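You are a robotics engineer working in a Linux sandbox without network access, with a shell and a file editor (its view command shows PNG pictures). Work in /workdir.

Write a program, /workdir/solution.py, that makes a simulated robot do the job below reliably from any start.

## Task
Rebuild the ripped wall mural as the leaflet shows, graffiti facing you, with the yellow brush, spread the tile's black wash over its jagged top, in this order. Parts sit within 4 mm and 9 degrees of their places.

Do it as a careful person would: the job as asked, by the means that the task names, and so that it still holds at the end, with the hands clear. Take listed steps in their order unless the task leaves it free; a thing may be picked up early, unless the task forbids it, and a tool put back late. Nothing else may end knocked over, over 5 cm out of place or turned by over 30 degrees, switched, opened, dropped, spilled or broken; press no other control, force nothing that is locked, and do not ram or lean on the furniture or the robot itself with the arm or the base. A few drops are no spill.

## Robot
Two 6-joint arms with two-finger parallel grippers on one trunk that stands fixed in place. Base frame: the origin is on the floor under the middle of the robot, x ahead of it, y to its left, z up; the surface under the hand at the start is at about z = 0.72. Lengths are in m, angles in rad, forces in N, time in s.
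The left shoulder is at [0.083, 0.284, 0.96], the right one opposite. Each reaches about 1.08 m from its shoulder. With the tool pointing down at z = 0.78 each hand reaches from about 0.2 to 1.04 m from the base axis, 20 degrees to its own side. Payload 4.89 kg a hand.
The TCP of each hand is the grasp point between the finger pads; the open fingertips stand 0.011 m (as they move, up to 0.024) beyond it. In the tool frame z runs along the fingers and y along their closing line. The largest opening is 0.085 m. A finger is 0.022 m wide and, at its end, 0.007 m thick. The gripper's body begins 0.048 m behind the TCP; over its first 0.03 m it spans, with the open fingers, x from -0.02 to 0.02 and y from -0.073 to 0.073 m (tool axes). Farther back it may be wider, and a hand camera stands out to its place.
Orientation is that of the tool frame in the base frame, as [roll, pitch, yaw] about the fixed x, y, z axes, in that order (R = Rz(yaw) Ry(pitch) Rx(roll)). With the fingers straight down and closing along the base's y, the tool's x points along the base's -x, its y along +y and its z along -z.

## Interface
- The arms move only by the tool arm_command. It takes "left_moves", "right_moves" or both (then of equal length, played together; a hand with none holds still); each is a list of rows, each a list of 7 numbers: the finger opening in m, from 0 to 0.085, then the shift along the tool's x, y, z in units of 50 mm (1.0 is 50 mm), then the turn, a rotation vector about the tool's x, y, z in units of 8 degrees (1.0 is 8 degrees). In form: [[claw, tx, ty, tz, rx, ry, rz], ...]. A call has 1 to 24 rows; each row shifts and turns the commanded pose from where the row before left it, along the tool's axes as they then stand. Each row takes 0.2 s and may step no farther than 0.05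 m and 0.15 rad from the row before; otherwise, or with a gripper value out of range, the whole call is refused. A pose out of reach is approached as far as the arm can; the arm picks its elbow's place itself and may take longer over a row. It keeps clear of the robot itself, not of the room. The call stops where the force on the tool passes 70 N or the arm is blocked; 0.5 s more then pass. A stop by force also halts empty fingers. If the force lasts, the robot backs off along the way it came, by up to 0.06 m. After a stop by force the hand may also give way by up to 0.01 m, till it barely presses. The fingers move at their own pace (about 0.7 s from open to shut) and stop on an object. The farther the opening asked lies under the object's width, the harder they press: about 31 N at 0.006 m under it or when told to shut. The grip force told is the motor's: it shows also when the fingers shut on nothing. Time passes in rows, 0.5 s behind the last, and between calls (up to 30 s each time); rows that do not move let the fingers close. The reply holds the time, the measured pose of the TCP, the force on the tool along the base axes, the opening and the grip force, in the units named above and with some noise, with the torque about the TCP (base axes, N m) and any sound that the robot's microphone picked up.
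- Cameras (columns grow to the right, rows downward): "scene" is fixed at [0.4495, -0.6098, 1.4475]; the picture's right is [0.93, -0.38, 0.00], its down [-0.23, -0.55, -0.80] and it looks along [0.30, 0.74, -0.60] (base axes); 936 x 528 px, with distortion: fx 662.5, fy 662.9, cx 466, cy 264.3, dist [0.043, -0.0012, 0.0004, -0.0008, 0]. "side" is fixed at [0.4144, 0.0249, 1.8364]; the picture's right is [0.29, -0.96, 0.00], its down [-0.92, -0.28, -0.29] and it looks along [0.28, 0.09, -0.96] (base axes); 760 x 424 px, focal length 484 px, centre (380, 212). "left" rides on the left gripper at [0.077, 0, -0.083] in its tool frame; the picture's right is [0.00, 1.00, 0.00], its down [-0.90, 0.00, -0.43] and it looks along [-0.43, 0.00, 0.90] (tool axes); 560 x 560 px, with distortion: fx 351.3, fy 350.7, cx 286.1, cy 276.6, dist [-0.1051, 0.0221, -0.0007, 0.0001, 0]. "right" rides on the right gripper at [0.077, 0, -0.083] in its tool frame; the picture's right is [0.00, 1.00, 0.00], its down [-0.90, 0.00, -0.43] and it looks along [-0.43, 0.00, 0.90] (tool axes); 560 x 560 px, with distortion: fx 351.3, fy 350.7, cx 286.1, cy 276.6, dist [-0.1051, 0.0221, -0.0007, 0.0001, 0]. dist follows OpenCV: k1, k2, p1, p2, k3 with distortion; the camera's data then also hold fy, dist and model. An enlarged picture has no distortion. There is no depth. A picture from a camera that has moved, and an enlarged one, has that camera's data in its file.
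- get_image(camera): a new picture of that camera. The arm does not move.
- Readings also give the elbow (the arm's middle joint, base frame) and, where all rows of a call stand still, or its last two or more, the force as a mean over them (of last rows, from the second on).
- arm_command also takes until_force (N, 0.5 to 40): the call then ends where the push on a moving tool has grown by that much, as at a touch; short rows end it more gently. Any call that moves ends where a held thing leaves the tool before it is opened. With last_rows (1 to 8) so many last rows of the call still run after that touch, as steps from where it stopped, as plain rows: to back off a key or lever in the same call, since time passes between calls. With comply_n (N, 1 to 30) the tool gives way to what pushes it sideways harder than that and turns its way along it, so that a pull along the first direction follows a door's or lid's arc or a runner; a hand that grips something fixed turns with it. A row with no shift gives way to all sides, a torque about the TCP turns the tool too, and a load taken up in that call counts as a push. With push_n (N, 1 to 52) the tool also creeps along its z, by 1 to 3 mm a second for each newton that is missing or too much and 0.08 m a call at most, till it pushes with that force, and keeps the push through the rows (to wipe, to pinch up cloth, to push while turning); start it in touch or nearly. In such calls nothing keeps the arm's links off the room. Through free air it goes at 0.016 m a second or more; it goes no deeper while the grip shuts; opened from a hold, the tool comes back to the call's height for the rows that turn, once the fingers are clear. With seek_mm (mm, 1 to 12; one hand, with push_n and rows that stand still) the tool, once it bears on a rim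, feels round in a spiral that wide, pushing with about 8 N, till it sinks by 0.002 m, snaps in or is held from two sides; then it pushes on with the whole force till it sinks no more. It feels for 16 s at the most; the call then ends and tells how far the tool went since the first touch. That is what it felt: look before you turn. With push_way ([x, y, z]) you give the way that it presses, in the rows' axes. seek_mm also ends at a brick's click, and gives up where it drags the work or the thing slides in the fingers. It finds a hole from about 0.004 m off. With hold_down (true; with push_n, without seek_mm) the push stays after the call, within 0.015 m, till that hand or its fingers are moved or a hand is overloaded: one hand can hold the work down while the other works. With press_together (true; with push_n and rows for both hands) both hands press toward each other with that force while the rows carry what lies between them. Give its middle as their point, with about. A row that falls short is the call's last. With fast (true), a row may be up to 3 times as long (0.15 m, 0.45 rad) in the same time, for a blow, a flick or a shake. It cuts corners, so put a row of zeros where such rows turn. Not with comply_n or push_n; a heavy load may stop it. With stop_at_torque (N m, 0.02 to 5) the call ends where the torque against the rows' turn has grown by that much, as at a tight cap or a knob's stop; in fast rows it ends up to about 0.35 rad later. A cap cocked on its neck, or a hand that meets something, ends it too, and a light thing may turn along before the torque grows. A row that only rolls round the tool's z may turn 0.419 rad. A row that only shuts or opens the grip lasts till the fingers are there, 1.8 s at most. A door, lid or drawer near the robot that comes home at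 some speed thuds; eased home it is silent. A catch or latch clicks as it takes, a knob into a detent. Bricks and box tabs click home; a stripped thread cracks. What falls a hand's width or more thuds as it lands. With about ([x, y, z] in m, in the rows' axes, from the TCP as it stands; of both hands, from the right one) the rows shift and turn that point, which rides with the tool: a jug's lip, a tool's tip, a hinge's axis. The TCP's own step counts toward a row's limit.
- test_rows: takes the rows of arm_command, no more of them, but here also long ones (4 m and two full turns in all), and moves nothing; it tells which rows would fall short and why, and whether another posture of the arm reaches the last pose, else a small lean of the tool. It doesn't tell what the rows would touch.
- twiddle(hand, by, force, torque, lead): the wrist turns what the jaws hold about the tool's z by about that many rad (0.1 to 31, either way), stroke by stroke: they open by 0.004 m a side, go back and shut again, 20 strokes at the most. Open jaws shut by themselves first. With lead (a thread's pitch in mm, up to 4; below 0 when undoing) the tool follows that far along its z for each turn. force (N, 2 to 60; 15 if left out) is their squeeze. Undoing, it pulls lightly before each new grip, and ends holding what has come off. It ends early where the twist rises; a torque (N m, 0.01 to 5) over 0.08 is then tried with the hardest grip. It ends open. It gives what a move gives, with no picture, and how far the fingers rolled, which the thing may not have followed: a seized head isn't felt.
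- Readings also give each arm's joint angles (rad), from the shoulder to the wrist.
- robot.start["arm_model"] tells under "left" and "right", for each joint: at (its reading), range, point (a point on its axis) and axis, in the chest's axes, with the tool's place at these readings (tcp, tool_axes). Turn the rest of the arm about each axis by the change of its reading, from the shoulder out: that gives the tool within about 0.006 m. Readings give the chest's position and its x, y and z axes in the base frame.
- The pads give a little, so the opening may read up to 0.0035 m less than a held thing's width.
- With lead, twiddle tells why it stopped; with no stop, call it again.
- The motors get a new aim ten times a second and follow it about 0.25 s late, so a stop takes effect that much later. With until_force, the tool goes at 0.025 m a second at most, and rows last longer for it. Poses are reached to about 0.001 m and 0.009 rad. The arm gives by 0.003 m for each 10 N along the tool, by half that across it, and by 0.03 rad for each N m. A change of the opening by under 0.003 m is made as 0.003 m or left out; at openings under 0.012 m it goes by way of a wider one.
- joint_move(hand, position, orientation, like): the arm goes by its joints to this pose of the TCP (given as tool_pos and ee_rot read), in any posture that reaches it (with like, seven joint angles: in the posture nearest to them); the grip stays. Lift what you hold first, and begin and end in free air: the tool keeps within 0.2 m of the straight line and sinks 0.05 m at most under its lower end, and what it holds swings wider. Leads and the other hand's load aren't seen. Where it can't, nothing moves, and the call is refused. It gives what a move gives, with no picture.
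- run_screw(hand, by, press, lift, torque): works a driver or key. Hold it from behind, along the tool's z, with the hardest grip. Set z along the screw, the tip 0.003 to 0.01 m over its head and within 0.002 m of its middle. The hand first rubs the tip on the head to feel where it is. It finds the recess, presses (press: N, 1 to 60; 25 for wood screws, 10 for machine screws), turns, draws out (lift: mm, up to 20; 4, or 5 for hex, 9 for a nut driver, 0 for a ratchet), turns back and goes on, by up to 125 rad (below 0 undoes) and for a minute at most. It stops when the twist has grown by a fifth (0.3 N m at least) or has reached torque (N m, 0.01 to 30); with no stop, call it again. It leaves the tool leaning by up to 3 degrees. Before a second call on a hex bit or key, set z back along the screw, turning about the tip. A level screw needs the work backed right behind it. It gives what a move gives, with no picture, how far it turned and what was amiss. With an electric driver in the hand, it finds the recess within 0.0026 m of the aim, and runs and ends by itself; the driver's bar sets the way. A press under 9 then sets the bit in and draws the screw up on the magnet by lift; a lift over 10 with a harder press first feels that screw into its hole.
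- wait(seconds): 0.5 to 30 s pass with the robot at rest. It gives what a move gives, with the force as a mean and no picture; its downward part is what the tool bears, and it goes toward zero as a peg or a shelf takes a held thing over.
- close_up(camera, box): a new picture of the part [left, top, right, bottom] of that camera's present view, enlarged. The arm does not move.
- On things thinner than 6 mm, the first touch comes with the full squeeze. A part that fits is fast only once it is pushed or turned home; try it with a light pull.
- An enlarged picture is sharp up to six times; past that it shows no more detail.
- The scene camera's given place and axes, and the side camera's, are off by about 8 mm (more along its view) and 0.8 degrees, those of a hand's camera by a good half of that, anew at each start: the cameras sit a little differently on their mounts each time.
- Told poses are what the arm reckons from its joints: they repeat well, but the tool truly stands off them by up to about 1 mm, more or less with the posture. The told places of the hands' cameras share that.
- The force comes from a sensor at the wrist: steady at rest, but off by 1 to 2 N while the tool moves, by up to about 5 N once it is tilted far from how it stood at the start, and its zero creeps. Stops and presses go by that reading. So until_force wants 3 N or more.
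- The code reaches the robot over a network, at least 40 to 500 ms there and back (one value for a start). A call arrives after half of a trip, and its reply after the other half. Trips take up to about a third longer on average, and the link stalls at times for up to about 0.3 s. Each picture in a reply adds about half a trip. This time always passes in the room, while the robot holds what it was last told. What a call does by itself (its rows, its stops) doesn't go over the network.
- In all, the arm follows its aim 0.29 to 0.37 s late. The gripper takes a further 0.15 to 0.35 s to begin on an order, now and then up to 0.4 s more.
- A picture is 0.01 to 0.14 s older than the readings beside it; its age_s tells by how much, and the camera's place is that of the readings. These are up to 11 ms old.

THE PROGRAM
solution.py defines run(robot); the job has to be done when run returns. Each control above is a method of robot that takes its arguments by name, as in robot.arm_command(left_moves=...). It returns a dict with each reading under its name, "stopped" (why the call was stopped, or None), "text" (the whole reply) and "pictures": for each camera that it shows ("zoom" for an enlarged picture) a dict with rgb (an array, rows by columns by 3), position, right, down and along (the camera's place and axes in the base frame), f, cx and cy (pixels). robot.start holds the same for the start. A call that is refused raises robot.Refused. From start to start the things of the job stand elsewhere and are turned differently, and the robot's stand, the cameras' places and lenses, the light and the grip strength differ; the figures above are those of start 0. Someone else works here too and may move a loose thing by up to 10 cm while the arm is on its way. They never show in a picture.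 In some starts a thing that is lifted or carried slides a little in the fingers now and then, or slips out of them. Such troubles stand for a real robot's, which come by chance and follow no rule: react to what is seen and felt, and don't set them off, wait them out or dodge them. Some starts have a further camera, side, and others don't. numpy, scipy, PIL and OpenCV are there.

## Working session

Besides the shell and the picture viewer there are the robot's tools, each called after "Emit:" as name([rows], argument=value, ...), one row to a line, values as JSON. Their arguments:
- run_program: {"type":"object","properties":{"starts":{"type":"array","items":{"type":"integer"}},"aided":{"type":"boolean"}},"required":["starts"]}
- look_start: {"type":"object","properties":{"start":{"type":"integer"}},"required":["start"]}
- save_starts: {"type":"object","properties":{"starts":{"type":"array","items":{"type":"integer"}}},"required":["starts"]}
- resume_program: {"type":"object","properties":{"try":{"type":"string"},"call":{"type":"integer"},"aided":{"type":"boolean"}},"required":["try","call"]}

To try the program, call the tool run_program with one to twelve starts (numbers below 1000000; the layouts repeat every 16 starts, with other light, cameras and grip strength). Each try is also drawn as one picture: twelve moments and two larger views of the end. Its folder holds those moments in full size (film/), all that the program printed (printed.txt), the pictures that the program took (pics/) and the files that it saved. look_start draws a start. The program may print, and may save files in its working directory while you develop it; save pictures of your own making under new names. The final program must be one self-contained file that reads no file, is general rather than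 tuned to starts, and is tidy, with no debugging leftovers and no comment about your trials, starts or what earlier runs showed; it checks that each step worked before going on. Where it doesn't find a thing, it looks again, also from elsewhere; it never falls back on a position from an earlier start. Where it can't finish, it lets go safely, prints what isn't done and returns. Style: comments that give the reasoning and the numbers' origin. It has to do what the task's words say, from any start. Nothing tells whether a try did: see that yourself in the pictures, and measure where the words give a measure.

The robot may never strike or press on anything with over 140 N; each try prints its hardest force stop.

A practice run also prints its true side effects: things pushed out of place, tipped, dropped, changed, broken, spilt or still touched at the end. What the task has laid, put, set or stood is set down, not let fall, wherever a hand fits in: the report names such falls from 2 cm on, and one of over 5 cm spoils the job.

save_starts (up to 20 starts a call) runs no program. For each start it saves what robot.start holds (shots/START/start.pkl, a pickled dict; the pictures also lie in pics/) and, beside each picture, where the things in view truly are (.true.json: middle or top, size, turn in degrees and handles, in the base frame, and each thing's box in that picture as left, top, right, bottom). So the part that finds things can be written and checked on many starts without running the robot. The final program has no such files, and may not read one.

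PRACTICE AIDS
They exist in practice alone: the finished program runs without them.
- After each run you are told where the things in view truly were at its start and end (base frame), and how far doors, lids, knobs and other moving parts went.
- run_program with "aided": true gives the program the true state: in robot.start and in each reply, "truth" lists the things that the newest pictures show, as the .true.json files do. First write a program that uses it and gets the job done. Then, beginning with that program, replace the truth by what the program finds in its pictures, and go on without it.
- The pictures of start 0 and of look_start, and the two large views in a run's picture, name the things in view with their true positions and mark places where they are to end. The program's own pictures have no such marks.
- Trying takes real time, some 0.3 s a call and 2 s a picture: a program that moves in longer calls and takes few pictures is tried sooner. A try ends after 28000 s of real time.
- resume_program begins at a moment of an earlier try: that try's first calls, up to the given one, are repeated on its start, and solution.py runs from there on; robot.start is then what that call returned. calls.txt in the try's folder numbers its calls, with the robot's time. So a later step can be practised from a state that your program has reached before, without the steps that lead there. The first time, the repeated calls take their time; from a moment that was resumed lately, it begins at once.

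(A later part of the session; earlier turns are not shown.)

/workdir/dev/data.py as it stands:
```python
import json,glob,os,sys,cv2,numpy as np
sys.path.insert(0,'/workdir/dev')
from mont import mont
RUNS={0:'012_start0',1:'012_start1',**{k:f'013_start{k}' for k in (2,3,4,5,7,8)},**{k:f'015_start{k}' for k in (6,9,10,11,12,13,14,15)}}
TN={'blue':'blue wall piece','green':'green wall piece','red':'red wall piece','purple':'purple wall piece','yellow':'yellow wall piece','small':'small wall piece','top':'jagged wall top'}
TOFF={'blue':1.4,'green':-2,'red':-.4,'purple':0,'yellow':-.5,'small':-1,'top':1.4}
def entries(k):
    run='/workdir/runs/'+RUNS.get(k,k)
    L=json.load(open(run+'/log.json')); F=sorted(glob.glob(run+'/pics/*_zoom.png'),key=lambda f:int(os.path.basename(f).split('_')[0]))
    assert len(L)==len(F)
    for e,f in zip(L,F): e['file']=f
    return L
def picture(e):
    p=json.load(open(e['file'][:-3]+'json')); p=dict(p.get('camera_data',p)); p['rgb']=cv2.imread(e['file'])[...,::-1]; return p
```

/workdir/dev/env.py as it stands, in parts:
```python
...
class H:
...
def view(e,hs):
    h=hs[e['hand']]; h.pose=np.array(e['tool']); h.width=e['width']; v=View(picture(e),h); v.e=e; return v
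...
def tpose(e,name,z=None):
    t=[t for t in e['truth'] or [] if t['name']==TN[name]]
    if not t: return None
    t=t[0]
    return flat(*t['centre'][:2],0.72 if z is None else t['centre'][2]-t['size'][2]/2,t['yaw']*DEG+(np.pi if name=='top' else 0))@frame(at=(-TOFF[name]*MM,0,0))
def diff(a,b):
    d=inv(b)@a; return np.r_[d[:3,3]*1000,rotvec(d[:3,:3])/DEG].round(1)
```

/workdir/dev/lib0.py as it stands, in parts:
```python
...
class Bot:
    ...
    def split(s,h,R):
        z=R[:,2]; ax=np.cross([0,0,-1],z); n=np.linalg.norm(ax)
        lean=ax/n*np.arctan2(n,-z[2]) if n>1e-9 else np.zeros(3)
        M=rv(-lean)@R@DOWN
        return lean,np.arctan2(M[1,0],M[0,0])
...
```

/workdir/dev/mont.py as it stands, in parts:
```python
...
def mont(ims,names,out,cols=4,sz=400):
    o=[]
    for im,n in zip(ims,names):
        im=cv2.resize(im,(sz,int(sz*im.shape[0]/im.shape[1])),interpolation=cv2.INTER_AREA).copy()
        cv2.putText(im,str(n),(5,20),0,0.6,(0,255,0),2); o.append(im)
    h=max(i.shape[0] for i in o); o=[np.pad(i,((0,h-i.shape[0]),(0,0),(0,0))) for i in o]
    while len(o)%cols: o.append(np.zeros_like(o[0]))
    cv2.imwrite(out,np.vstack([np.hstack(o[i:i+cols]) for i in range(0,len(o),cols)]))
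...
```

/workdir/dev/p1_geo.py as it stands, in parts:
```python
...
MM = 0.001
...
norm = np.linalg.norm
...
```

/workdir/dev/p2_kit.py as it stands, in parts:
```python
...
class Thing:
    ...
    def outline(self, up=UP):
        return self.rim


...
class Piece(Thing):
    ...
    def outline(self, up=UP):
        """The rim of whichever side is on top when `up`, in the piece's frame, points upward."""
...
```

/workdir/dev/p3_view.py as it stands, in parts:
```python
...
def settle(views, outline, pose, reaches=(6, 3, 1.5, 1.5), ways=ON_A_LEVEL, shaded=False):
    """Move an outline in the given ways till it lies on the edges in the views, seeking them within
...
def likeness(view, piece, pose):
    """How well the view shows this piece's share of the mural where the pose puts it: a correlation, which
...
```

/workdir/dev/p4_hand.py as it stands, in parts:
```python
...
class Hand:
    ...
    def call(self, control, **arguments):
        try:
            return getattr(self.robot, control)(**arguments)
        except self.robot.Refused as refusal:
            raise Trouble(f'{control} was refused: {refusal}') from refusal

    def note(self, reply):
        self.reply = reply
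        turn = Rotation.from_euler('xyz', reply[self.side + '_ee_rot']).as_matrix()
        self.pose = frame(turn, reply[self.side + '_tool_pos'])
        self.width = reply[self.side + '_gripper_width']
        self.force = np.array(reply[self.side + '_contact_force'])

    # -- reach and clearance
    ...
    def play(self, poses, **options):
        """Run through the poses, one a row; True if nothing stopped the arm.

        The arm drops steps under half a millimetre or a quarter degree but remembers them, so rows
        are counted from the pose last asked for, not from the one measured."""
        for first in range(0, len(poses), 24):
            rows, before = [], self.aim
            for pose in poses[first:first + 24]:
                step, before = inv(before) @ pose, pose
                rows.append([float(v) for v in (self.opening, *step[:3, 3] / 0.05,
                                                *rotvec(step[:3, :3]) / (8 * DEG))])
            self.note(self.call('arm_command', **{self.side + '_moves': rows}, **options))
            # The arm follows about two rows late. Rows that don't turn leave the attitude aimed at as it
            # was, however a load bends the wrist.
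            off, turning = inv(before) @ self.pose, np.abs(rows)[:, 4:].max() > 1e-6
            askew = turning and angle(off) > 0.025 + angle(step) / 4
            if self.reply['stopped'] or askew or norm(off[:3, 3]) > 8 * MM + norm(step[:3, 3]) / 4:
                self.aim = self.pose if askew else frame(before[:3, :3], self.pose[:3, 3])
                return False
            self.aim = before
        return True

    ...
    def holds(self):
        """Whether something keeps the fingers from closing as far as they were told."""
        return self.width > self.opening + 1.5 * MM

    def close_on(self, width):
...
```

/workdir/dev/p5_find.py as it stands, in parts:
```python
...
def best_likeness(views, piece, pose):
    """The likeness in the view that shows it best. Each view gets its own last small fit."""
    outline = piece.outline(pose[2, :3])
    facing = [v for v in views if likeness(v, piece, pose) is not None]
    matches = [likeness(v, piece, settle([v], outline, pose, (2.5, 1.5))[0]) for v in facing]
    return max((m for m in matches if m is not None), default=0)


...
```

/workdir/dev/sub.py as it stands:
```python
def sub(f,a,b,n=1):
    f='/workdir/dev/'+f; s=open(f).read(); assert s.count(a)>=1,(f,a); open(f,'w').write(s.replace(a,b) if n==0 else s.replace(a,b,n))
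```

```bash
cd /workdir && grep -l "left the tool" runs/*/printed.txt; grep -H "left the tool" runs/*/printed.txt | cut -c1-150; cat dev/ex_grip.py | head -50; cat dev/grips.py
```

```text
runs/013_start5/printed.txt
runs/015_start12/printed.txt
runs/015_start13/printed.txt
runs/015_start14/printed.txt
runs/020_start11/printed.txt
runs/021_start14/printed.txt
runs/021_start15/printed.txt
runs/022_start14/printed.txt
runs/022_start15/printed.txt
runs/023_start6/printed.txt
runs/013_start5/printed.txt:   STOP 109 stopped in row 5 (left hand): the held thing left the tool; the commanded pose is now the measured one
runs/015_start12/printed.txt:   STOP 150 stopped in row 5 (right hand): the held thing left the tool; the commanded pose is now the measured one
runs/015_start13/printed.txt:   STOP 239 stopped in row 10 (left hand): the held thing left the tool; the commanded pose is now the measured one
runs/015_start14/printed.txt:   STOP 122 stopped in row 5 (left hand): the held thing left the tool; the commanded pose is now the measured one
runs/020_start11/printed.txt:   STOP 81 ['build:blue', 'mount'] stopped in row 6 (right hand): the held thing left the tool; the commanded pose is now
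runs/020_start11/printed.txt:   STOP 209 ['build:small'] stopped in row 5 (right hand): the held thing left the tool; the commanded pose is now the me
runs/021_start14/printed.txt:   STOP 133 ['build:purple'] stopped in row 5 (left hand): the held thing left the tool; the commanded pose is now the me
runs/021_start15/printed.txt:   STOP 122 ['build:red'] stopped in row 5 (right hand): the held thing left the tool; the commanded pose is now the meas
runs/021_start15/printed.txt:   STOP 230 ['build:jagged'] stopped in row 5 (left hand): the held thing left the tool; the commanded pose is now the me
runs/022_start14/printed.txt:   STOP 234 ['build:small'] stopped in row 5 (left hand): the held thing left the tool; the commanded pose is now the mea
runs/022_start15/printed.txt:   STOP 96 ['build:green', 'mount'] stopped in row 11 (left hand): the held thing left the tool; the commanded pose is no
runs/023_start6/printed.txt:   STOP 325 ['build:purple'] stopped in row 1 (left hand): the held thing left the tool; the commanded pose is now the mea
runs/023_start6/printed.txt:   STOP 438 ['build:jagged'] stopped in row 1 (left hand): the held thing left the tool; the commanded pose is now the mea
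runs/023_start6/printed.txt:   STOP 484 ['build:jagged', 'mount'] stopped in row 5 (left hand): the held thing left the tool; the commanded pose is no
runs/023_start6/printed.txt:   STOP 532 ['build:jagged', 'mount'] stopped in row 11 (left hand): the held thing left the tool; the commanded pose is n

class Job2(Job):
    def work(s):
        L,R=s.hands; s.robot.get_image(camera='scene'); s.park_first()
        s.view((0.62,0.15,1.2),(0.8,0.12,0.74),0.4,'wide0',[L]); s.look(L,'wide',(0.85,0.12,0.74),0.9)
        s.view((0.62,-0.15,1.2),(0.8,-0.15,0.74),0.4,'wide0',[R]); s.look(R,'wide',(0.85,-0.12,0.74),0.9)
        for p in (PIECES[5],PIECES[1],PIECES[2],PIECES[6]):
            try: h,g,lift,spot,cost=s.plan(p)
            except Trouble: continue
            s.use(h); pose=s.where[p.name]
            h.opening=OPEN; h.travel(moved(pose@g,lift),s.obstacles()); s.look(h,'x',pose[:3,3],0.1)
            h.slide((pose@g)[:3,3]-h.pose[:3,3],0.005,until_force=6); s.look(h,'x',pose[:3,3],0.1)
            if norm(s.where[p.name][:3,3]-pose[:3,3])>0.003: h.slide(lift); continue
            out=[]
            for w in (34.6,34.2,33.9,33.6,33.3,33,32.5,32,31,30,29,28,0,0,0):
                h.grip(0.039); h.grip(w*MM); r=h.reply
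                out.append(f"{w}:{h.width*1000:.1f}/{r[h.side+'_grip_force']}")
                if 'crash' in r['text']: out.append('CRASH'); break
            print(p.name,*out)
            h.grip(0.06); h.slide(lift)
def run(robot):
    Job2(Spy(robot)).work()
import json,sys,glob
exec(open('dev/p1_kit.py').read()); exec(open('dev/p2_geo.py').read())
def pose(r,s): return frame(Rotation.from_euler('xyz',r[s+'_ee_rot']).as_matrix(),r[s+'_tool_pos'])
for run in sys.argv[1:]:
    C=json.load(open(run+'/calls.json')); L={e['n']:e for e in json.load(open(run+'/log.json'))}
    print(run)
    for i,c in enumerate(C):
        e=L.get(c['n']+1)
        if c['k']=='arm_command' and e and e['tag'].startswith('shut'):
            s=e['hand']; r=c['rep']; p=pose(r,s); prev=[d for d in C[:i] if d['k']=='arm_command'][-1]['rep']; q=pose(prev,s)
            print('  ',c['n'],e['tag'],s,'tcp',np.round(q[:3,3],4),'lean %.0f'%(np.arcsin(p[2,0])/DEG),'w',r[s+'_gripper_width'],'F',r[s+'_grip_force'],'force',prev[s+'_contact_force'],r[s+'_contact_force'],'dz %.1f'%((p[2,3]-q[2,3])*1000),r['stopped'] or '',[l for l in r['text'].split('\n') if 'sound' in l or 'hear' in l])
```

```bash
cd /workdir && ls runs; python3 - <<'E'
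import json,glob,numpy as np
for f in sorted(glob.glob('runs/*/calls.json')):
    try: C=json.load(open(f))
    except Exception as e: continue
    out=[]; prev=None
    for c in C:
        if c['k']!='arm_command' or not isinstance(c.get('tag'),str): continue
        s='left' if 'left_moves' in c['kw'] else 'right'
        r=c['rep']
        if c['tag'].endswith('mount') and (prev is None or not prev['tag'].endswith('mount')):
            pr=prev['rep']
            out.append('%s %.1f/%.1f/%.0fN%s'%(c['tag'].split(':')[1][:3],prev['kw'][s+'_moves'][0][0]*1000 if s+'_moves' in prev['kw'] else -1,pr[s+'_gripper_width']*1000,pr[s+'_grip_force'],' SLIP' if 'left the tool' in (r['stopped'] or '') else ''))
        prev=c
    print(f[5:-11],'; '.join(out))
E
```

```text
002_start0
003_start0
004_start0
005_start0
006_start0
007_start0
008_start0
009_start0
010_start0
010_start1
011_start0
011_start1
012_start0
012_start1
013_start2
013_start3
013_start4
013_start5
013_start7
013_start8
014_start2
014_start5
014_start8
015_start10
015_start11
015_start12
015_start13
015_start14
015_start15
015_start6
015_start9
016_start0
017_start0
018_start0
019_start1
019_start2
020_start11
020_start4
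020_start5
020_start8
021_start12
021_start13
021_start14
021_start15
021_start8
022_start13
022_start14
022_start15
023_start3
023_start6
009_start0 
010_start0 
010_start1 
011_start0 
011_start1 
012_start0 
012_start1 
013_start2 
013_start3 
013_start4 
013_start5 
013_start7 
013_start8 
015_start10 
015_start11 
015_start12 
015_start13 
015_start14 
015_start15 
015_start6 
015_start9 
016_start0 
017_start0 
018_start0 blu 30.6/34.1/15N; gre 30.6/34.1/14N; red 30.6/34.1/14N; pur 30.6/34.1/14N; yel 30.6/34.1/13N; sma 30.6/34.1/15N; jag 30.6/34.1/15N
019_start1 blu 30.6/33.9/12N; gre 30.6/33.9/12N; red 30.6/33.9/11N; pur 30.6/33.9/11N; yel 30.6/33.9/11N; sma 30.6/33.9/11N; jag 30.6/33.9/12N
019_start2 blu 30.6/34.0/19N; gre 30.6/34.0/18N; red 30.6/34.0/19N; pur 30.6/34.0/18N; yel 30.6/34.0/17N; sma 30.6/34.0/20N; jag 30.6/34.0/19N
020_start11 blu 30.6/33.9/13N SLIP; blu 30.6/33.9/14N; gre 30.6/33.9/14N; red 30.6/33.9/15N; pur 30.6/33.9/15N; yel 30.6/33.9/13N; sma 30.6/33.9/15N; jag 30.6/33.9/14N
020_start4 blu 30.6/34.0/18N; gre 30.6/34.0/21N; red 30.6/34.0/18N; pur 30.6/34.0/18N; yel 30.6/34.0/16N; sma 30.6/34.0/18N; jag 30.6/34.0/18N
020_start5 blu 30.6/34.1/11N; gre 30.6/34.1/11N; red 30.6/34.1/10N; pur 30.6/34.1/10N; yel 30.6/34.1/8N; sma 30.6/34.1/10N; jag 30.6/34.1/11N
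020_start8 
021_start12 blu 30.6/34.0/8N; gre 30.6/34.0/6N; red 30.6/34.0/6N; pur 30.6/34.0/7N; yel 30.6/34.0/7N; sma 30.6/34.0/7N; jag 30.6/34.0/7N
021_start13 blu 30.6/34.0/9N; gre 30.6/34.0/9N; red 30.6/34.0/9N; pur 30.6/34.0/9N; yel 30.6/34.0/9N; sma 30.6/34.0/9N; jag 30.6/34.0/9N
021_start14 blu 30.6/34.0/11N; gre 30.6/34.0/9N; red 30.6/34.0/8N
021_start15 blu 30.6/34.1/13N; gre 30.6/34.1/13N; red 30.6/34.1/13N; pur 30.6/34.1/13N; yel 30.6/34.1/13N; sma 30.6/34.1/14N; jag 30.6/34.1/13N
021_start8 blu 30.6/34.0/10N; gre 30.6/34.0/10N; red 30.6/34.0/10N; pur 30.6/34.0/10N; yel 30.6/34.0/9N; sma 30.6/34.0/10N; jag 30.6/34.0/10N
022_start13 blu 30.6/34.0/8N; gre 30.6/34.0/9N; red 30.6/34.0/10N; pur 30.6/34.0/10N; yel 30.6/34.0/9N; sma 30.6/34.0/10N; jag 30.6/34.0/10N
022_start14 blu 30.6/34.0/11N; gre 30.6/34.0/9N; red 30.6/34.0/9N; pur 30.6/34.0/9N; yel 30.6/34.0/8N; sma 30.6/34.0/9N; jag 30.6/34.0/9N
022_start15 blu 30.6/34.1/13N; gre 30.6/34.1/14N SLIP; gre 30.6/34.1/13N; red 30.6/34.1/14N; pur 30.6/34.1/13N; yel 30.6/34.1/12N; sma 30.6/34.1/13N; jag 30.6/34.1/14N
023_start3 blu 30.6/34.0/15N; gre 30.6/34.0/14N; red 52.0/54.0/0N; red 30.6/34.0/14N; pur 30.6/34.0/14N; yel 30.6/34.0/13N; sma 30.6/34.0/15N; jag 30.6/34.0/14N
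023_start6 blu 30.6/34.0/10N; gre 52.0/54.0/0N; gre 30.6/34.0/10N; red 52.0/54.0/0N; red 30.6/34.0/8N; pur 30.6/34.0/9N; yel 30.6/34.0/7N; sma 30.6/34.0/8N; jag 30.6/34.0/8N SLIP; jag 30.6/34.0/8N SLIP
```

```bash
cd /workdir && grep -H "CRASH\|crash" runs/*/printed.txt | cut -c1-400 | head -20; grep -H "34.6:" runs/*/printed.txt | cut -c1-400 | head -20
```

```text
runs/014_start2/printed.txt:small 34.6:34.3/0.0 34.2:34.3/0.1 33.9:34.3/0.2 33.6:34.0/2.1 33.3:34.0/3.5 33:34.0/4.5 32.5:34.0/8.6 32:34.0/8.2 31:34.0/16.1 30:34.0/20.5 29:34.0/23.7 28:34.0/35.8 0:22.8/40.7 CRASH
runs/014_start5/printed.txt:small 34.6:34.4/0.0 34.2:34.4/0.0 33.9:34.4/0.1 33.6:34.1/2.1 33.3:34.1/0.2 33:34.1/3.4 32.5:34.1/3.6 32:34.1/6.6 31:34.1/9.8 30:34.1/13.2 29:34.1/16.7 28:34.1/19.7 0:25.1/34.0 CRASH
runs/014_start2/printed.txt:small 34.6:34.3/0.0 34.2:34.3/0.1 33.9:34.3/0.2 33.6:34.0/2.1 33.3:34.0/3.5 33:34.0/4.5 32.5:34.0/8.6 32:34.0/8.2 31:34.0/16.1 30:34.0/20.5 29:34.0/23.7 28:34.0/35.8 0:22.8/40.7 CRASH
runs/014_start2/printed.txt:red 34.6:34.3/0.0 34.2:34.3/0.1 33.9:34.3/0.1 33.6:34.0/1.6 33.3:34.0/0.3 33:34.0/3.9 32.5:34.0/7.8 32:34.0/8.6 31:34.0/15.9 30:34.0/19.7 29:34.0/27.0 28:34.0/35.4 0:34.0/41.0 0:34.0/41.0 0:34.0/40.6
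runs/014_start2/printed.txt:top 34.6:35.3/0.1 34.2:34.0/0.1 33.9:34.0/0.1 33.6:34.0/2.2 33.3:34.0/0.5 33:34.0/3.1 32.5:34.0/7.8 32:34.0/8.0 31:34.0/16.3 30:34.0/20.5 29:34.0/24.4 28:34.0/35.5 0:34.0/40.7 0:34.0/40.7 0:34.0/41.0
runs/014_start5/printed.txt:small 34.6:34.4/0.0 34.2:34.4/0.0 33.9:34.4/0.1 33.6:34.1/2.1 33.3:34.1/0.2 33:34.1/3.4 32.5:34.1/3.6 32:34.1/6.6 31:34.1/9.8 30:34.1/13.2 29:34.1/16.7 28:34.1/19.7 0:25.1/34.0 CRASH
runs/014_start5/printed.txt:green 34.6:34.7/0.1 34.2:34.7/0.0 33.9:34.1/1.2 33.6:34.1/0.2 33.3:34.1/3.2 33:34.1/3.5 32.5:34.1/3.7 32:34.1/6.6 31:34.1/10.1 30:34.1/13.0 29:34.1/16.6 28:34.1/19.9 0:34.1/33.9 0:34.1/34.1 0:34.1/33.8
runs/014_start5/printed.txt:top 34.6:34.4/0.1 34.2:34.4/0.0 33.9:34.4/0.0 33.6:34.1/2.1 33.3:34.1/0.0 33:34.1/3.3 32.5:34.1/3.0 32:34.1/6.5 31:34.1/10.2 30:34.1/12.8 29:34.1/16.9 28:34.1/20.3 0:34.1/33.9 0:34.1/33.3 0:34.1/34.2
runs/014_start8/printed.txt:small 34.6:34.3/0.0 34.2:34.3/0.1 33.9:34.3/0.1 33.6:34.0/0.6 33.3:34.0/2.1 33:34.0/1.4 32.5:34.0/4.0 32:34.0/4.1 31:34.0/8.0 30:34.0/12.5 29:34.0/12.7 28:34.0/20.6 0:34.0/21.0 0:34.0/20.9 0:34.0/20.4
runs/014_start8/printed.txt:green 34.6:34.3/0.1 34.2:34.3/0.1 33.9:34.0/0.6 33.6:34.0/0.0 33.3:34.0/2.0 33:34.0/2.4 32.5:34.0/3.5 32:34.0/3.9 31:34.0/8.2 30:34.0/12.4 29:34.0/12.7 28:34.0/20.2 0:34.0/21.0 0:34.0/20.8 0:34.0/20.4
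runs/014_start8/printed.txt:red 34.6:34.3/0.1 34.2:34.3/0.1 33.9:34.0/0.8 33.6:34.0/0.0 33.3:34.0/1.5 33:34.0/1.7 32.5:34.0/4.1 32:34.0/4.2 31:34.0/7.7 30:34.0/11.9 29:34.0/12.2 28:34.0/20.6 0:34.0/20.6 0:34.0/20.7 0:34.0/20.5
runs/014_start8/printed.txt:top 34.6:34.3/0.2 34.2:34.3/0.1 33.9:34.3/0.1 33.6:34.0/1.2 33.3:34.0/2.6 33:34.0/2.0 32.5:34.0/4.4 32:34.0/4.3 31:34.0/8.1 30:34.0/12.4 29:34.0/12.8 28:34.0/20.2 0:34.0/20.2 0:34.0/21.3 0:34.0/20.7
```

```bash
cd /workdir && python3 - <<'E'
import json,numpy as np
for run,ns in (('023_start6',(202,265,277,278)),):
    C=json.load(open(f'runs/{run}/calls.json'))
    for c in C:
        if c['n'] in ns:
            r=c['rep']; print(c['n'],c['tag'],r['text'][:900]); print(np.round(c['kw']['left_moves'],2)[[0,1,2,-5,-4,-3,-2,-1]]); print()
E
```

```text
202 build:red close_in:red t: 504.4
left_tool_pos: [0.7765, -0.175, 0.8281]
left_ee_rot: [-3.139, -0.171, -1.019]
left_contact_force: [0.0, 0.1, 1.3]
left_mean force: [0.03, 0.07, 1.42]
left_torque: [-0.01, 0.01, 0.02]
left_gripper_width: 0.0517
left_grip_force: 0.1
left_joint angles: [0.527, 1.201, 0.0, 0.529, 1.881, 1.492, 2.656]
left_elbow: [0.399, 0.214, 1.1141]
right_tool_pos: [0.4194, -0.4999, 1.0787]
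right_ee_rot: [3.14, 0.001, 3.138]
right_contact_force: [0.2, -0.1, -0.3]
right_mean force: [0.19, 0.23, -0.3]
right_torque: [0.02, 0.01, 0.0]
right_gripper_width: 0.054
right_grip_force: 0.0
right_joint angles: [-0.592, -0.354, 0.0, 2.021, 1.667, 1.569, -0.59]
right_elbow: [-0.0579, -0.3318, 1.3592]
left joints allow a turn about the tool's z of: [5.585, -0.349]
chest position: [-0.0001, 0.0001, 0.96]
chest axes: [[1.0, 0.0, 0.0], [0.0, 1.0, 0.0], [0.0, 0.0, 1.0]]
[[ 0.05 -0.38 -0.65  0.27  0.06 -0.03 -0.82]
 [ 0.05 -0.31 -0.68  0.28  0.06 -0.02 -0.82]
 [ 0.05 -0.23 -0.71  0.29  0.07 -0.02 -0.82]
 [ 0.05  0.67 -0.19  0.38  0.02  0.07 -0.82]
 [ 0.05  0.69 -0.12  0.39  0.01  0.07 -0.82]
 [ 0.05  0.35 -0.02  0.2   0.    0.03 -0.41]
 [ 0.05 -0.   -0.    0.    0.   -0.   -0.  ]
 [ 0.05 -0.   -0.    0.    0.   -0.   -0.  ]]

265 survey identify view_face:red t: 639.4
left_tool_pos: [0.6863, -0.1939, 0.891]
left_ee_rot: [3.138, 0.003, -2.08]
left_contact_force: [-0.5, 0.1, 0.8]
left_mean force: [-0.21, -0.43, 0.58]
left_torque: [-0.02, -0.06, 0.03]
left_gripper_width: 0.0517
left_grip_force: 0.0
left_joint angles: [0.623, 1.089, 0.0, 0.543, 1.627, 1.574, 1.684]
left_elbow: [0.362, 0.195, 1.1571]
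right_tool_pos: [0.4205, -0.4998, 1.079]
right_ee_rot: [3.138, -0.002, 3.141]
right_contact_force: [0.4, 0.1, 0.1]
right_mean force: [0.33, 0.09, 0.03]
right_torque: [0.0, 0.05, -0.01]
right_gripper_width: 0.072
right_grip_force: 0.0
right_joint angles: [-0.59, -0.349, 0.0, 2.018, 1.663, 1.569, -0.59]
right_elbow: [-0.0571, -0.333, 1.359]
left joints allow a turn about the tool's z of: [4.712, -1.222]
chest position: [-0.0001, -0.0, 0.96]
chest axes: [[1.0, -0.0001, 0.0], [0.0001, 1.0, 0.0001], [0.0, -0.0001, 1.0]]
[[ 0.05  0.72  0.21  0.22  0.    0.    0.23]
 [ 0.05  0.73  0.19  0.22  0.    0.    0.23]
 [ 0.05  0.74  0.16  0.22  0.    0.    0.23]
 [ 0.05  0.75 -0.11  0.22  0.   -0.    0.23]
 [ 0.05  0.74 -0.13  0.22  0.    0.    0.23]
 [ 0.05  0.74 -0.16  0.22  0.    0.    0.23]
 [ 0.05  0.    0.    0.    0.    0.   -0.  ]
 [ 0.05  0.    0.    0.    0.    0.   -0.  ]]

277 survey t: 667.0
left_tool_pos: [0.6664, -0.067, 1.066]
left_ee_rot: [-3.142, -0.002, 2.37]
left_contact_force: [-0.4, -0.4, 0.9]
left_mean force: [0.03, -0.45, 1.13]
left_torque: [0.06, -0.04, 0.0]
left_gripper_width: 0.0517
left_grip_force: 0.0
left_joint angles: [0.503, 0.705, 0.0, 0.803, 1.506, 1.571, -0.269]
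left_elbow: [0.2979, 0.2808, 1.284]
right_tool_pos: [0.4201, -0.4998, 1.0802]
right_ee_rot: [3.14, 0.0, -3.14]
right_contact_force: [0.8, -0.3, -0.3]
right_mean force: [0.44, -0.19, -0.18]
right_torque: [0.05, 0.12, -0.01]
right_gripper_width: 0.072
right_grip_force: 0.1
right_joint angles: [-0.59, -0.353, 0.0, 2.016, 1.663, 1.569, -0.592]
right_elbow: [-0.058, -0.3333, 1.3588]
left joints allow a turn about the tool's z of: [2.793, -3.316]
chest position: [-0.0001, -0.0, 0.96]
chest axes: [[1.0, -0.0001, 0.0], [0.0001, 1.0, 0.0001], [0.0, -0.0001, 1.0]]
[[ 0.05 -0.35 -0.7   0.02  0.    0.    0.4 ]
 [ 0.05 -0.39 -0.67  0.02  0.    0.    0.4 ]
 [ 0.05 -0.43 -0.65  0.02  0.    0.    0.4 ]
 [ 0.05 -0.69 -0.36  0.02  0.   -0.    0.4 ]
 [ 0.05 -0.71 -0.32  0.02  0.   -0.    0.4 ]
 [ 0.05 -0.73 -0.28  0.02  0.   -0.    0.4 ]
 [ 0.05  0.    0.    0.    0.    0.    0.  ]
 [ 0.05  0.    0.    0.    0.    0.    0.  ]]

278 survey t: 671.2
left_tool_pos: [0.4132, 0.4158, 1.0819]
left_ee_rot: [3.136, 0.0, -3.129]
left_contact_force: [0.2, -0.2, 0.8]
left_mean force: [-0.72, 0.44, 0.6]
left_torque: [0.03, 0.04, 0.01]
left_gripper_width: 0.0517
left_grip_force: 0.0
left_joint angles: [-0.374, -0.396, 0.0, 2.039, 1.644, 1.576, -0.363]
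left_elbow: [-0.0901, 0.354, 1.352]
right_tool_pos: [0.4201, -0.4997, 1.0802]
right_ee_rot: [3.14, 0.0, -3.14]
right_contact_force: [0.4, -0.3, -0.2]
right_mean force: [0.28, -0.45, -0.11]
right_torque: [0.06, 0.05, 0.0]
right_gripper_width: 0.072
right_grip_force: 0.0
right_joint angles: [-0.59, -0.353, 0.0, 2.016, 1.663, 1.569, -0.592]
right_elbow: [-0.058, -0.3333, 1.3588]
left joints allow a turn about the tool's z of: [2.618, -3.316]
chest position: [-0.0001, 0.0001, 0.96]
chest axes: [[1.0, 0.0, 0.0], [0.0, 1.0, 0.0], [0.0, 0.0, 1.0]]
[[ 0.05  0.74  0.24 -0.02 -0.    0.   -0.4 ]
 [ 0.05  0.73  0.28 -0.02 -0.   -0.   -0.4 ]
 [ 0.05  0.71  0.32 -0.02 -0.    0.   -0.4 ]
 [ 0.05  0.46  0.63 -0.02 -0.   -0.   -0.4 ]
 [ 0.05  0.43  0.65 -0.02 -0.   -0.   -0.4 ]
 [ 0.05  0.39  0.67 -0.02 -0.    0.   -0.4 ]
 [ 0.05  0.    0.    0.    0.    0.    0.  ]
 [ 0.05  0.    0.    0.    0.    0.    0.  ]]
```

```bash
cd /workdir && python3 - <<'E'
import json,glob,numpy as np
for f in sorted(glob.glob('runs/02[1-3]*/calls.json')):
    C=json.load(open(f)); d=[]; dt=[]; keys=None
    for a,b in zip(C,C[1:]):
        if a['k']=='arm_command' and b['k']=='close_up' and len(list(a['kw'].values())[0])>4 and len(a['kw'])==1:
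            s=b['kw']['camera']; keys=list(b['rep'])
            if s+'_tool_pos' in b['rep']:
                d.append(np.linalg.norm(np.subtract(a['rep'][s+'_tool_pos'],b['rep'][s+'_tool_pos']))*1000); dt.append(b['rep']['t']-a['rep']['t'])
    print(f,len(d),np.percentile(d,[50,90,100]).round(1) if d else keys,np.median(dt) if d else '')
E
python3 - <<'E'
import json,glob,numpy as np
for f in sorted(glob.glob('/workdir/runs/02[1-3]*/calls.json')):
    C=json.load(open(f)); d=[]
    for a in C:
        if a['k']=='arm_command' and len(a['kw'])==1:
            s=list(a['kw'])[0].split('_')[0]; p=np.array(a['rep'][s+'_tool_pos']); P=np.array([0.42,0.42 if s=='left' else -0.5,1.08])
            if np.linalg.norm(p-P)<0.02: d.append(np.linalg.norm(p-P)*1000)
    print(f[14:],len(d),np.percentile(d,[50,90,100]).round(1))
E
```

```text
runs/021_start12/calls.json 0 ['stopped', 'text', '1.70 times; it has an f, cx and cy of its own'] 
runs/021_start13/calls.json 0 ['stopped', 'text', '1.59 times; it has an f, cx and cy of its own'] 
runs/021_start14/calls.json 0 ['stopped', 'text', '1.32 times; it has an f, cx and cy of its own'] 
runs/021_start15/calls.json 0 ['stopped', 'text', '1.67 times; it has an f, cx and cy of its own'] 
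runs/021_start8/calls.json 0 ['stopped', 'text', '1.69 times; it has an f, cx and cy of its own'] 
runs/022_start13/calls.json 0 ['stopped', 'text', '1.64 times; it has an f, cx and cy of its own'] 
runs/022_start14/calls.json 0 ['stopped', 'text', '1.61 times; it has an f, cx and cy of its own'] 
runs/022_start15/calls.json 0 ['stopped', 'text', '1.67 times; it has an f, cx and cy of its own'] 
runs/023_start3/calls.json 0 ['stopped', 'text', '1.67 times; it has an f, cx and cy of its own'] 
runs/023_start6/calls.json 0 ['stopped', 'text', '2.32 times; it has an f, cx and cy of its own'] 
021_start12/calls.json 14 [1.6 2.5 2.9]
021_start13/calls.json 13 [1.4 3.9 4.5]
021_start14/calls.json 22 [1.3 3.1 3.4]
021_start15/calls.json 12 [1.3 2.5 2.7]
021_start8/calls.json 8 [1.2 1.6 2. ]
022_start13/calls.json 10 [1.5 3.  3.8]
022_start14/calls.json 10 [1.6 2.3 2.4]
022_start15/calls.json 10 [1.2 3.5 4.3]
023_start3/calls.json 14 [1.8 2.9 3.9]
023_start6/calls.json 39 [2.7 7.7 9.9]
```

```bash
cd /workdir/dev && python3 - <<'E'
from sub import sub
sub('p4_hand.py','''            self.note(self.call('arm_command', **{self.side + '_moves': rows}, **options))
''','''            self.note(self.call('arm_command', **{self.side + '_moves': rows}, **options))
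            # Poses are reached to about 1 mm. Farther off than twice that, the arm is still swinging out.
            if not (self.reply['stopped'] or options) and norm((before - self.pose)[:3, 3]) > 2 * MM:
                self.note(self.call('wait', seconds=1))
''')
sub('p4_hand.py','''        self.force = np.array(reply[self.side + '_contact_force'])
''','''        self.squeeze = reply[self.side + '_grip_force']
        self.force = np.array(reply[self.side + '_contact_force'])
''')
sub('p4_hand.py','''        """Whether something keeps the fingers from closing as far as they were told."""
        return self.width > self.opening + 1.5 * MM
''','''        """Whether the fingers press on something that keeps them from closing as far as they were told.
        Idle fingers read under 1 N, the lightest grip 5 N."""
        return self.width > self.opening + 1.5 * MM and self.squeeze > 2
''')
E
cat show.py env.py; cd ..; python3 - <<'E'
import json
L=json.load(open('runs/023_start6/log.json'))
for e in L:
    if e['n']>534 and e['n']<600:
        t=[t for t in e['truth'] or [] if t['name']=='jagged wall top']
        print(e['n'],e['tag'],e['hand'],t[0] if t else None)
E
```

```text
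import sys,json,cv2,glob,os
sys.path.insert(0,'dev')
from mont import mont
run=sys.argv[1]; pat=sys.argv[2].split(',') if len(sys.argv)>2 else ['']
cols=int(sys.argv[3]) if len(sys.argv)>3 else 4; sz=int(sys.argv[4]) if len(sys.argv)>4 else 380
L=json.load(open(run+'/log.json')); F=sorted(glob.glob(run+'/pics/*_zoom.png'))
ims=[];names=[]
for e,f in zip(L,F):
    if any(p in e['tag'] for p in pat):
        ims.append(cv2.imread(f)); names.append(f"{os.path.basename(f)[:3]} {e['hand'][0]} {e['tag']}")
mont(ims[:24],names[:24],'pics/m.png',cols,sz); print(len(ims),len(L),len(F))
import sys,time,pickle,warnings; sys.path.insert(0,'/workdir/dev')
from data import *
for _f in sorted(glob.glob('/workdir/dev/p[0-9]_*.py')): exec(compile(open(_f).read(),_f,'exec'))
class H:
    def __init__(s,side): s.side=side; s.mount_error=np.eye(4)
def hands_of(k):
    hs={s:H(s) for s in ('left','right')}
    if os.path.exists(f'/workdir/dev/cal/{k}.pkl'):
        c=pickle.load(open(f'/workdir/dev/cal/{k}.pkl','rb'))
        for s in hs: hs[s].mount_error=c[s]
        return hs,c['base']
    return hs,None
def view(e,hs):
    h=hs[e['hand']]; h.pose=np.array(e['tool']); h.width=e['width']; v=View(picture(e),h); v.e=e; return v
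def true_base(E):
    t=[t for e in E for t in e['truth'] or [] if t['name']=='wash tile'][0]['centre']
    return flat(round((t[0]+.17)/.01)*.01,round((t[1]+.27)/.01)*.01,0.74,-np.pi/2)
KEY={p:p.name.split()[0] if p.name!='jagged top' else 'top' for p in PIECES}; BY={v:k for k,v in KEY.items()}
def tpose(e,name,z=None):
    t=[t for t in e['truth'] or [] if t['name']==TN[name]]
    if not t: return None
    t=t[0]
    return flat(*t['centre'][:2],0.72 if z is None else t['centre'][2]-t['size'][2]/2,t['yaw']*DEG+(np.pi if name=='top' else 0))@frame(at=(-TOFF[name]*MM,0,0))
def diff(a,b):
    d=inv(b)@a; return np.r_[d[:3,3]*1000,rotvec(d[:3,:3])/DEG].round(1)
537 survey right {'name': 'jagged wall top', 'centre': [0.757, 0.137, 0.749], 'size': [0.12, 0.034, 0.056], 'yaw': 82.0, 'tilt': 58, 'foot_top_z': [0.72, 0.778]}
539 survey right {'name': 'jagged wall top', 'centre': [0.757, 0.137, 0.749], 'size': [0.12, 0.034, 0.056], 'yaw': 82.0, 'tilt': 58, 'foot_top_z': [0.72, 0.778]}
541 survey right {'name': 'jagged wall top', 'centre': [0.757, 0.137, 0.749], 'size': [0.12, 0.034, 0.056], 'yaw': 82.0, 'tilt': 58, 'foot_top_z': [0.72, 0.778]}
543 survey right {'name': 'jagged wall top', 'centre': [0.757, 0.137, 0.749], 'size': [0.12, 0.034, 0.056], 'yaw': 82.0, 'tilt': 58, 'foot_top_z': [0.72, 0.778]}
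546 survey left {'name': 'jagged wall top', 'centre': [0.757, 0.137, 0.749], 'size': [0.12, 0.034, 0.056], 'yaw': 82.0, 'tilt': 58, 'foot_top_z': [0.72, 0.778]}
548 survey left {'name': 'jagged wall top', 'centre': [0.757, 0.137, 0.749], 'size': [0.12, 0.034, 0.056], 'yaw': 82.0, 'tilt': 58, 'foot_top_z': [0.72, 0.778]}
550 survey left {'name': 'jagged wall top', 'centre': [0.757, 0.137, 0.749], 'size': [0.12, 0.034, 0.056], 'yaw': 82.0, 'tilt': 58, 'foot_top_z': [0.72, 0.778]}
552 survey left {'name': 'jagged wall top', 'centre': [0.757, 0.137, 0.749], 'size': [0.12, 0.034, 0.056], 'yaw': 82.0, 'tilt': 58, 'foot_top_z': [0.72, 0.778]}
554 survey left {'name': 'jagged wall top', 'centre': [0.757, 0.137, 0.749], 'size': [0.12, 0.034, 0.056], 'yaw': 82.0, 'tilt': 58, 'foot_top_z': [0.72, 0.778]}
556 survey left {'name': 'jagged wall top', 'centre': [0.757, 0.137, 0.749], 'size': [0.12, 0.034, 0.056], 'yaw': 82.0, 'tilt': 58, 'foot_top_z': [0.72, 0.778]}
558 survey identify view_face:jagged left {'name': 'jagged wall top', 'centre': [0.757, 0.137, 0.749], 'size': [0.12, 0.034, 0.056], 'yaw': 82.0, 'tilt': 58, 'foot_top_z': [0.72, 0.778]}
560 survey identify view_face:jagged left {'name': 'jagged wall top', 'centre': [0.757, 0.137, 0.749], 'size': [0.12, 0.034, 0.056], 'yaw': 82.0, 'tilt': 58, 'foot_top_z': [0.72, 0.778]}
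562 survey identify view_face:jagged left {'name': 'jagged wall top', 'centre': [0.757, 0.137, 0.749], 'size': [0.12, 0.034, 0.056], 'yaw': 82.0, 'tilt': 58, 'foot_top_z': [0.72, 0.778]}
565 survey identify view_face:jagged right {'name': 'jagged wall top', 'centre': [0.757, 0.137, 0.749], 'size': [0.12, 0.034, 0.056], 'yaw': 82.0, 'tilt': 58, 'foot_top_z': [0.72, 0.778]}
567 survey identify view_face:jagged right {'name': 'jagged wall top', 'centre': [0.757, 0.137, 0.749], 'size': [0.12, 0.034, 0.056], 'yaw': 82.0, 'tilt': 58, 'foot_top_z': [0.72, 0.778]}
569 survey identify view_face:jagged right {'name': 'jagged wall top', 'centre': [0.757, 0.137, 0.749], 'size': [0.12, 0.034, 0.056], 'yaw': 82.0, 'tilt': 58, 'foot_top_z': [0.72, 0.778]}
572 build:jagged close_in:jagged right {'name': 'jagged wall top', 'centre': [0.757, 0.137, 0.749], 'size': [0.12, 0.034, 0.056], 'yaw': 82.0, 'tilt': 58, 'foot_top_z': [0.72, 0.778]}
575 survey right {'name': 'jagged wall top', 'centre': [0.757, 0.137, 0.749], 'size': [0.12, 0.034, 0.056], 'yaw': 82.0, 'tilt': 58, 'foot_top_z': [0.72, 0.778]}
577 survey right {'name': 'jagged wall top', 'centre': [0.757, 0.137, 0.749], 'size': [0.12, 0.034, 0.056], 'yaw': 82.0, 'tilt': 58, 'foot_top_z': [0.72, 0.778]}
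579 survey right {'name': 'jagged wall top', 'centre': [0.757, 0.137, 0.749], 'size': [0.12, 0.034, 0.056], 'yaw': 82.0, 'tilt': 58, 'foot_top_z': [0.72, 0.778]}
581 survey right {'name': 'jagged wall top', 'centre': [0.757, 0.137, 0.749], 'size': [0.12, 0.034, 0.056], 'yaw': 82.0, 'tilt': 58, 'foot_top_z': [0.72, 0.778]}
584 survey left {'name': 'jagged wall top', 'centre': [0.757, 0.137, 0.749], 'size': [0.12, 0.034, 0.056], 'yaw': 82.0, 'tilt': 58, 'foot_top_z': [0.72, 0.778]}
586 survey left {'name': 'jagged wall top', 'centre': [0.757, 0.137, 0.749], 'size': [0.12, 0.034, 0.056], 'yaw': 82.0, 'tilt': 58, 'foot_top_z': [0.72, 0.778]}
588 survey left {'name': 'jagged wall top', 'centre': [0.757, 0.137, 0.749], 'size': [0.12, 0.034, 0.056], 'yaw': 82.0, 'tilt': 58, 'foot_top_z': [0.72, 0.778]}
590 survey left {'name': 'jagged wall top', 'centre': [0.757, 0.137, 0.749], 'size': [0.12, 0.034, 0.056], 'yaw': 82.0, 'tilt': 58, 'foot_top_z': [0.72, 0.778]}
592 survey left {'name': 'jagged wall top', 'centre': [0.757, 0.137, 0.749], 'size': [0.12, 0.034, 0.056], 'yaw': 82.0, 'tilt': 58, 'foot_top_z': [0.72, 0.778]}
594 survey left {'name': 'jagged wall top', 'centre': [0.757, 0.137, 0.749], 'size': [0.12, 0.034, 0.056], 'yaw': 82.0, 'tilt': 58, 'foot_top_z': [0.72, 0.778]}
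596 build:jagged height_on_rods:jagged view_face:jagged left {'name': 'jagged wall top', 'centre': [0.757, 0.137, 0.749], 'size': [0.12, 0.034, 0.056], 'yaw': 82.0, 'tilt': 58, 'foot_top_z': [0.72, 0.778]}
```

```bash
cd /workdir && cat dev/data.py dev/mont.py; python3 - <<'E'
import sys; sys.path.insert(0,'dev')
import json,glob,cv2
from mont import mont
run='runs/023_start6'
L=json.load(open(run+'/log.json')); F=sorted(glob.glob(run+'/pics/*_zoom.png')); print(len(L),len(F))
sel=[(e,f) for e,f in zip(L,F) if e['n'] in (546,548,550,552,554,596,448)]
sel.append((L[0],glob.glob('runs/023_start3/pics/*_zoom.png')[0]))
mont([cv2.imread(f) for e,f in sel[:7]],[str(e['n']) for e,f in sel[:7]],'pics/m.png',4,420)
E
```

```text
import json,glob,os,sys,cv2,numpy as np
sys.path.insert(0,'/workdir/dev')
from mont import mont
RUNS={0:'012_start0',1:'012_start1',**{k:f'013_start{k}' for k in (2,3,4,5,7,8)},**{k:f'015_start{k}' for k in (6,9,10,11,12,13,14,15)}}
TN={'blue':'blue wall piece','green':'green wall piece','red':'red wall piece','purple':'purple wall piece','yellow':'yellow wall piece','small':'small wall piece','top':'jagged wall top'}
TOFF={'blue':1.4,'green':-2,'red':-.4,'purple':0,'yellow':-.5,'small':-1,'top':1.4}
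def entries(k):
    run='/workdir/runs/'+RUNS.get(k,k)
    L=json.load(open(run+'/log.json')); F=sorted(glob.glob(run+'/pics/*_zoom.png'),key=lambda f:int(os.path.basename(f).split('_')[0]))
    assert len(L)==len(F)
    for e,f in zip(L,F): e['file']=f
    return L
def picture(e):
    p=json.load(open(e['file'][:-3]+'json')); p=dict(p.get('camera_data',p)); p['rgb']=cv2.imread(e['file'])[...,::-1]; return p
import sys,pickle,cv2,numpy as np
def mont(ims,names,out,cols=4,sz=400):
    o=[]
    for im,n in zip(ims,names):
        im=cv2.resize(im,(sz,int(sz*im.shape[0]/im.shape[1])),interpolation=cv2.INTER_AREA).copy()
        cv2.putText(im,str(n),(5,20),0,0.6,(0,255,0),2); o.append(im)
    h=max(i.shape[0] for i in o); o=[np.pad(i,((0,h-i.shape[0]),(0,0),(0,0))) for i in o]
    while len(o)%cols: o.append(np.zeros_like(o[0]))
    cv2.imwrite(out,np.vstack([np.hstack(o[i:i+cols]) for i in range(0,len(o),cols)]))
if __name__=='__main__':
    L=pickle.load(open(sys.argv[1],'rb'))[int(sys.argv[2]):int(sys.argv[3])]
    mont([l['pic']['rgb'][...,::-1] for l in L],[l['name'] for l in L],sys.argv[4])
220 220
```

View /workdir/pics/m.png

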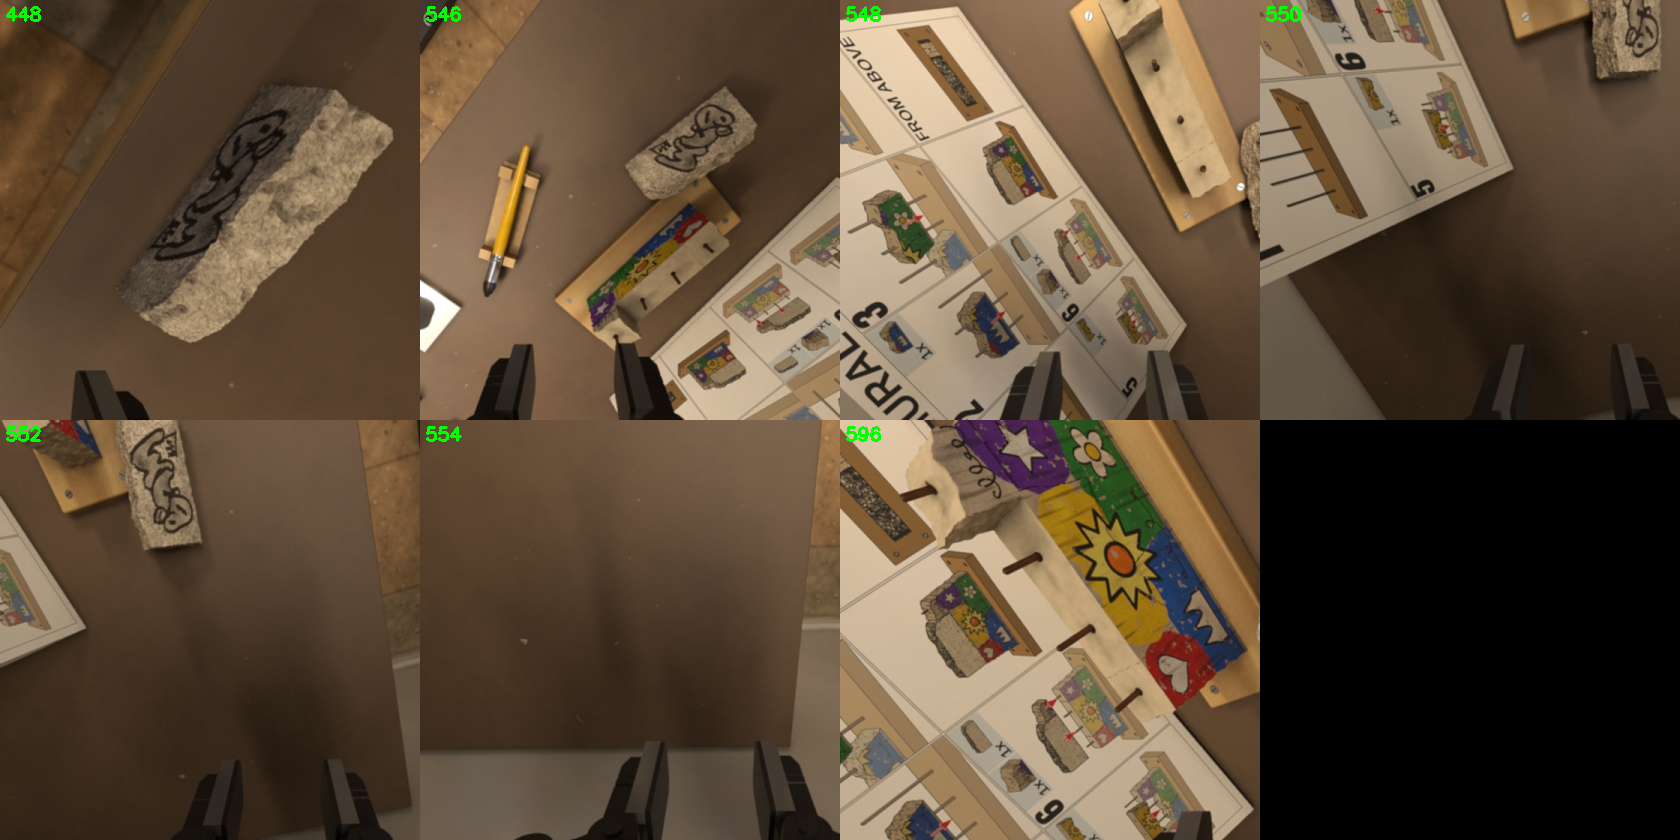

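```bash
cd /workdir && cat > dev/env2.py <<'E'
from env import *
def views_of(run,sel):
    out=[]
    for e in entries(run):
        if sel(e):
            h=H(e['hand']); h.mount_error=np.array(e['mount']); out.append(view(e,{e['hand']:h}))
    return out
def truth_of(views):
    return {t['name']:t for v in views for t in v.e['truth'] or []}
E
cat > dev/t_x.py <<'E'
from env2 import *
for run in ('023_start3','023_start6'):
    for v in views_of(run,lambda e:e['tag'].startswith('build') and 'view_face' in e['tag'] and 'height' not in e['tag']):
        name=v.e['tag'].split(':')[-1]; name='top' if name=='jagged' else name; p=BY[name]; T=tpose(v.e,name)
        f,fit=settle([v],p.outline(),T,(4,2,1.5,1.5)); f2,fit2=settle([v],p.outline(),T,(4,2,1.5,1.5),shaded=True)
        print(run,v.e['n'],name,round(fit,2),round(fit2,2),diff(f,T),'like',round(likeness(v,p,T),2),round(best_likeness([v],p,f),2))
E
python3 dev/t_x.py
```

```text
023_start3 86 blue 0.89 0.89 [-0.1 -0.5  0.   0.   0.   0.1] like 0.8 0.72
023_start3 122 green 0.9 0.9 [ 0.5 -1.6  0.   0.   0.  -0.4] like 0.74 0.79
023_start3 163 red 0.94 0.94 [ 0.1 -0.4  0.   0.   0.   0.7] like 0.85 0.84
023_start3 242 purple 0.94 0.94 [-0.3 -1.   0.   0.   0.  -0.1] like 0.73 0.69
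023_start3 278 yellow 0.95 0.95 [ 0.  -0.4  0.   0.   0.  -0.1] like 0.85 0.81
023_start3 314 small 0.94 0.94 [ 0.1 -0.8  0.   0.   0.  -0.4] like 0.86 0.91
023_start3 352 top 0.74 0.75 [ 0.3 -0.2  0.   0.   0.  -0.4] like 0.85 0.81
023_start6 85 blue 0.91 0.91 [ 0.1 -0.4  0.   0.   0.   1. ] like 0.79 0.7
023_start6 121 green 0.92 0.92 [-0.4 -1.9  0.   0.   0.   0.3] like 0.72 0.77
023_start6 200 red 0.95 0.95 [-0.2 -1.   0.   0.   0.   0.9] like 0.83 0.84
023_start6 336 purple 0.95 0.95 [ 0.2 -2.   0.   0.   0.  -0.2] like 0.45 0.68
023_start6 373 yellow 0.95 0.95 [ 0.8 -1.1  0.   0.   0.  -0. ] like 0.79 0.8
023_start6 410 small 0.93 0.93 [ 0.5 -0.4  0.   0.   0.   0.3] like 0.91 0.91
023_start6 448 top 0.75 0.76 [ 1.5 -1.8  0.   0.   0.  -0.3] like 0.73 0.84
```

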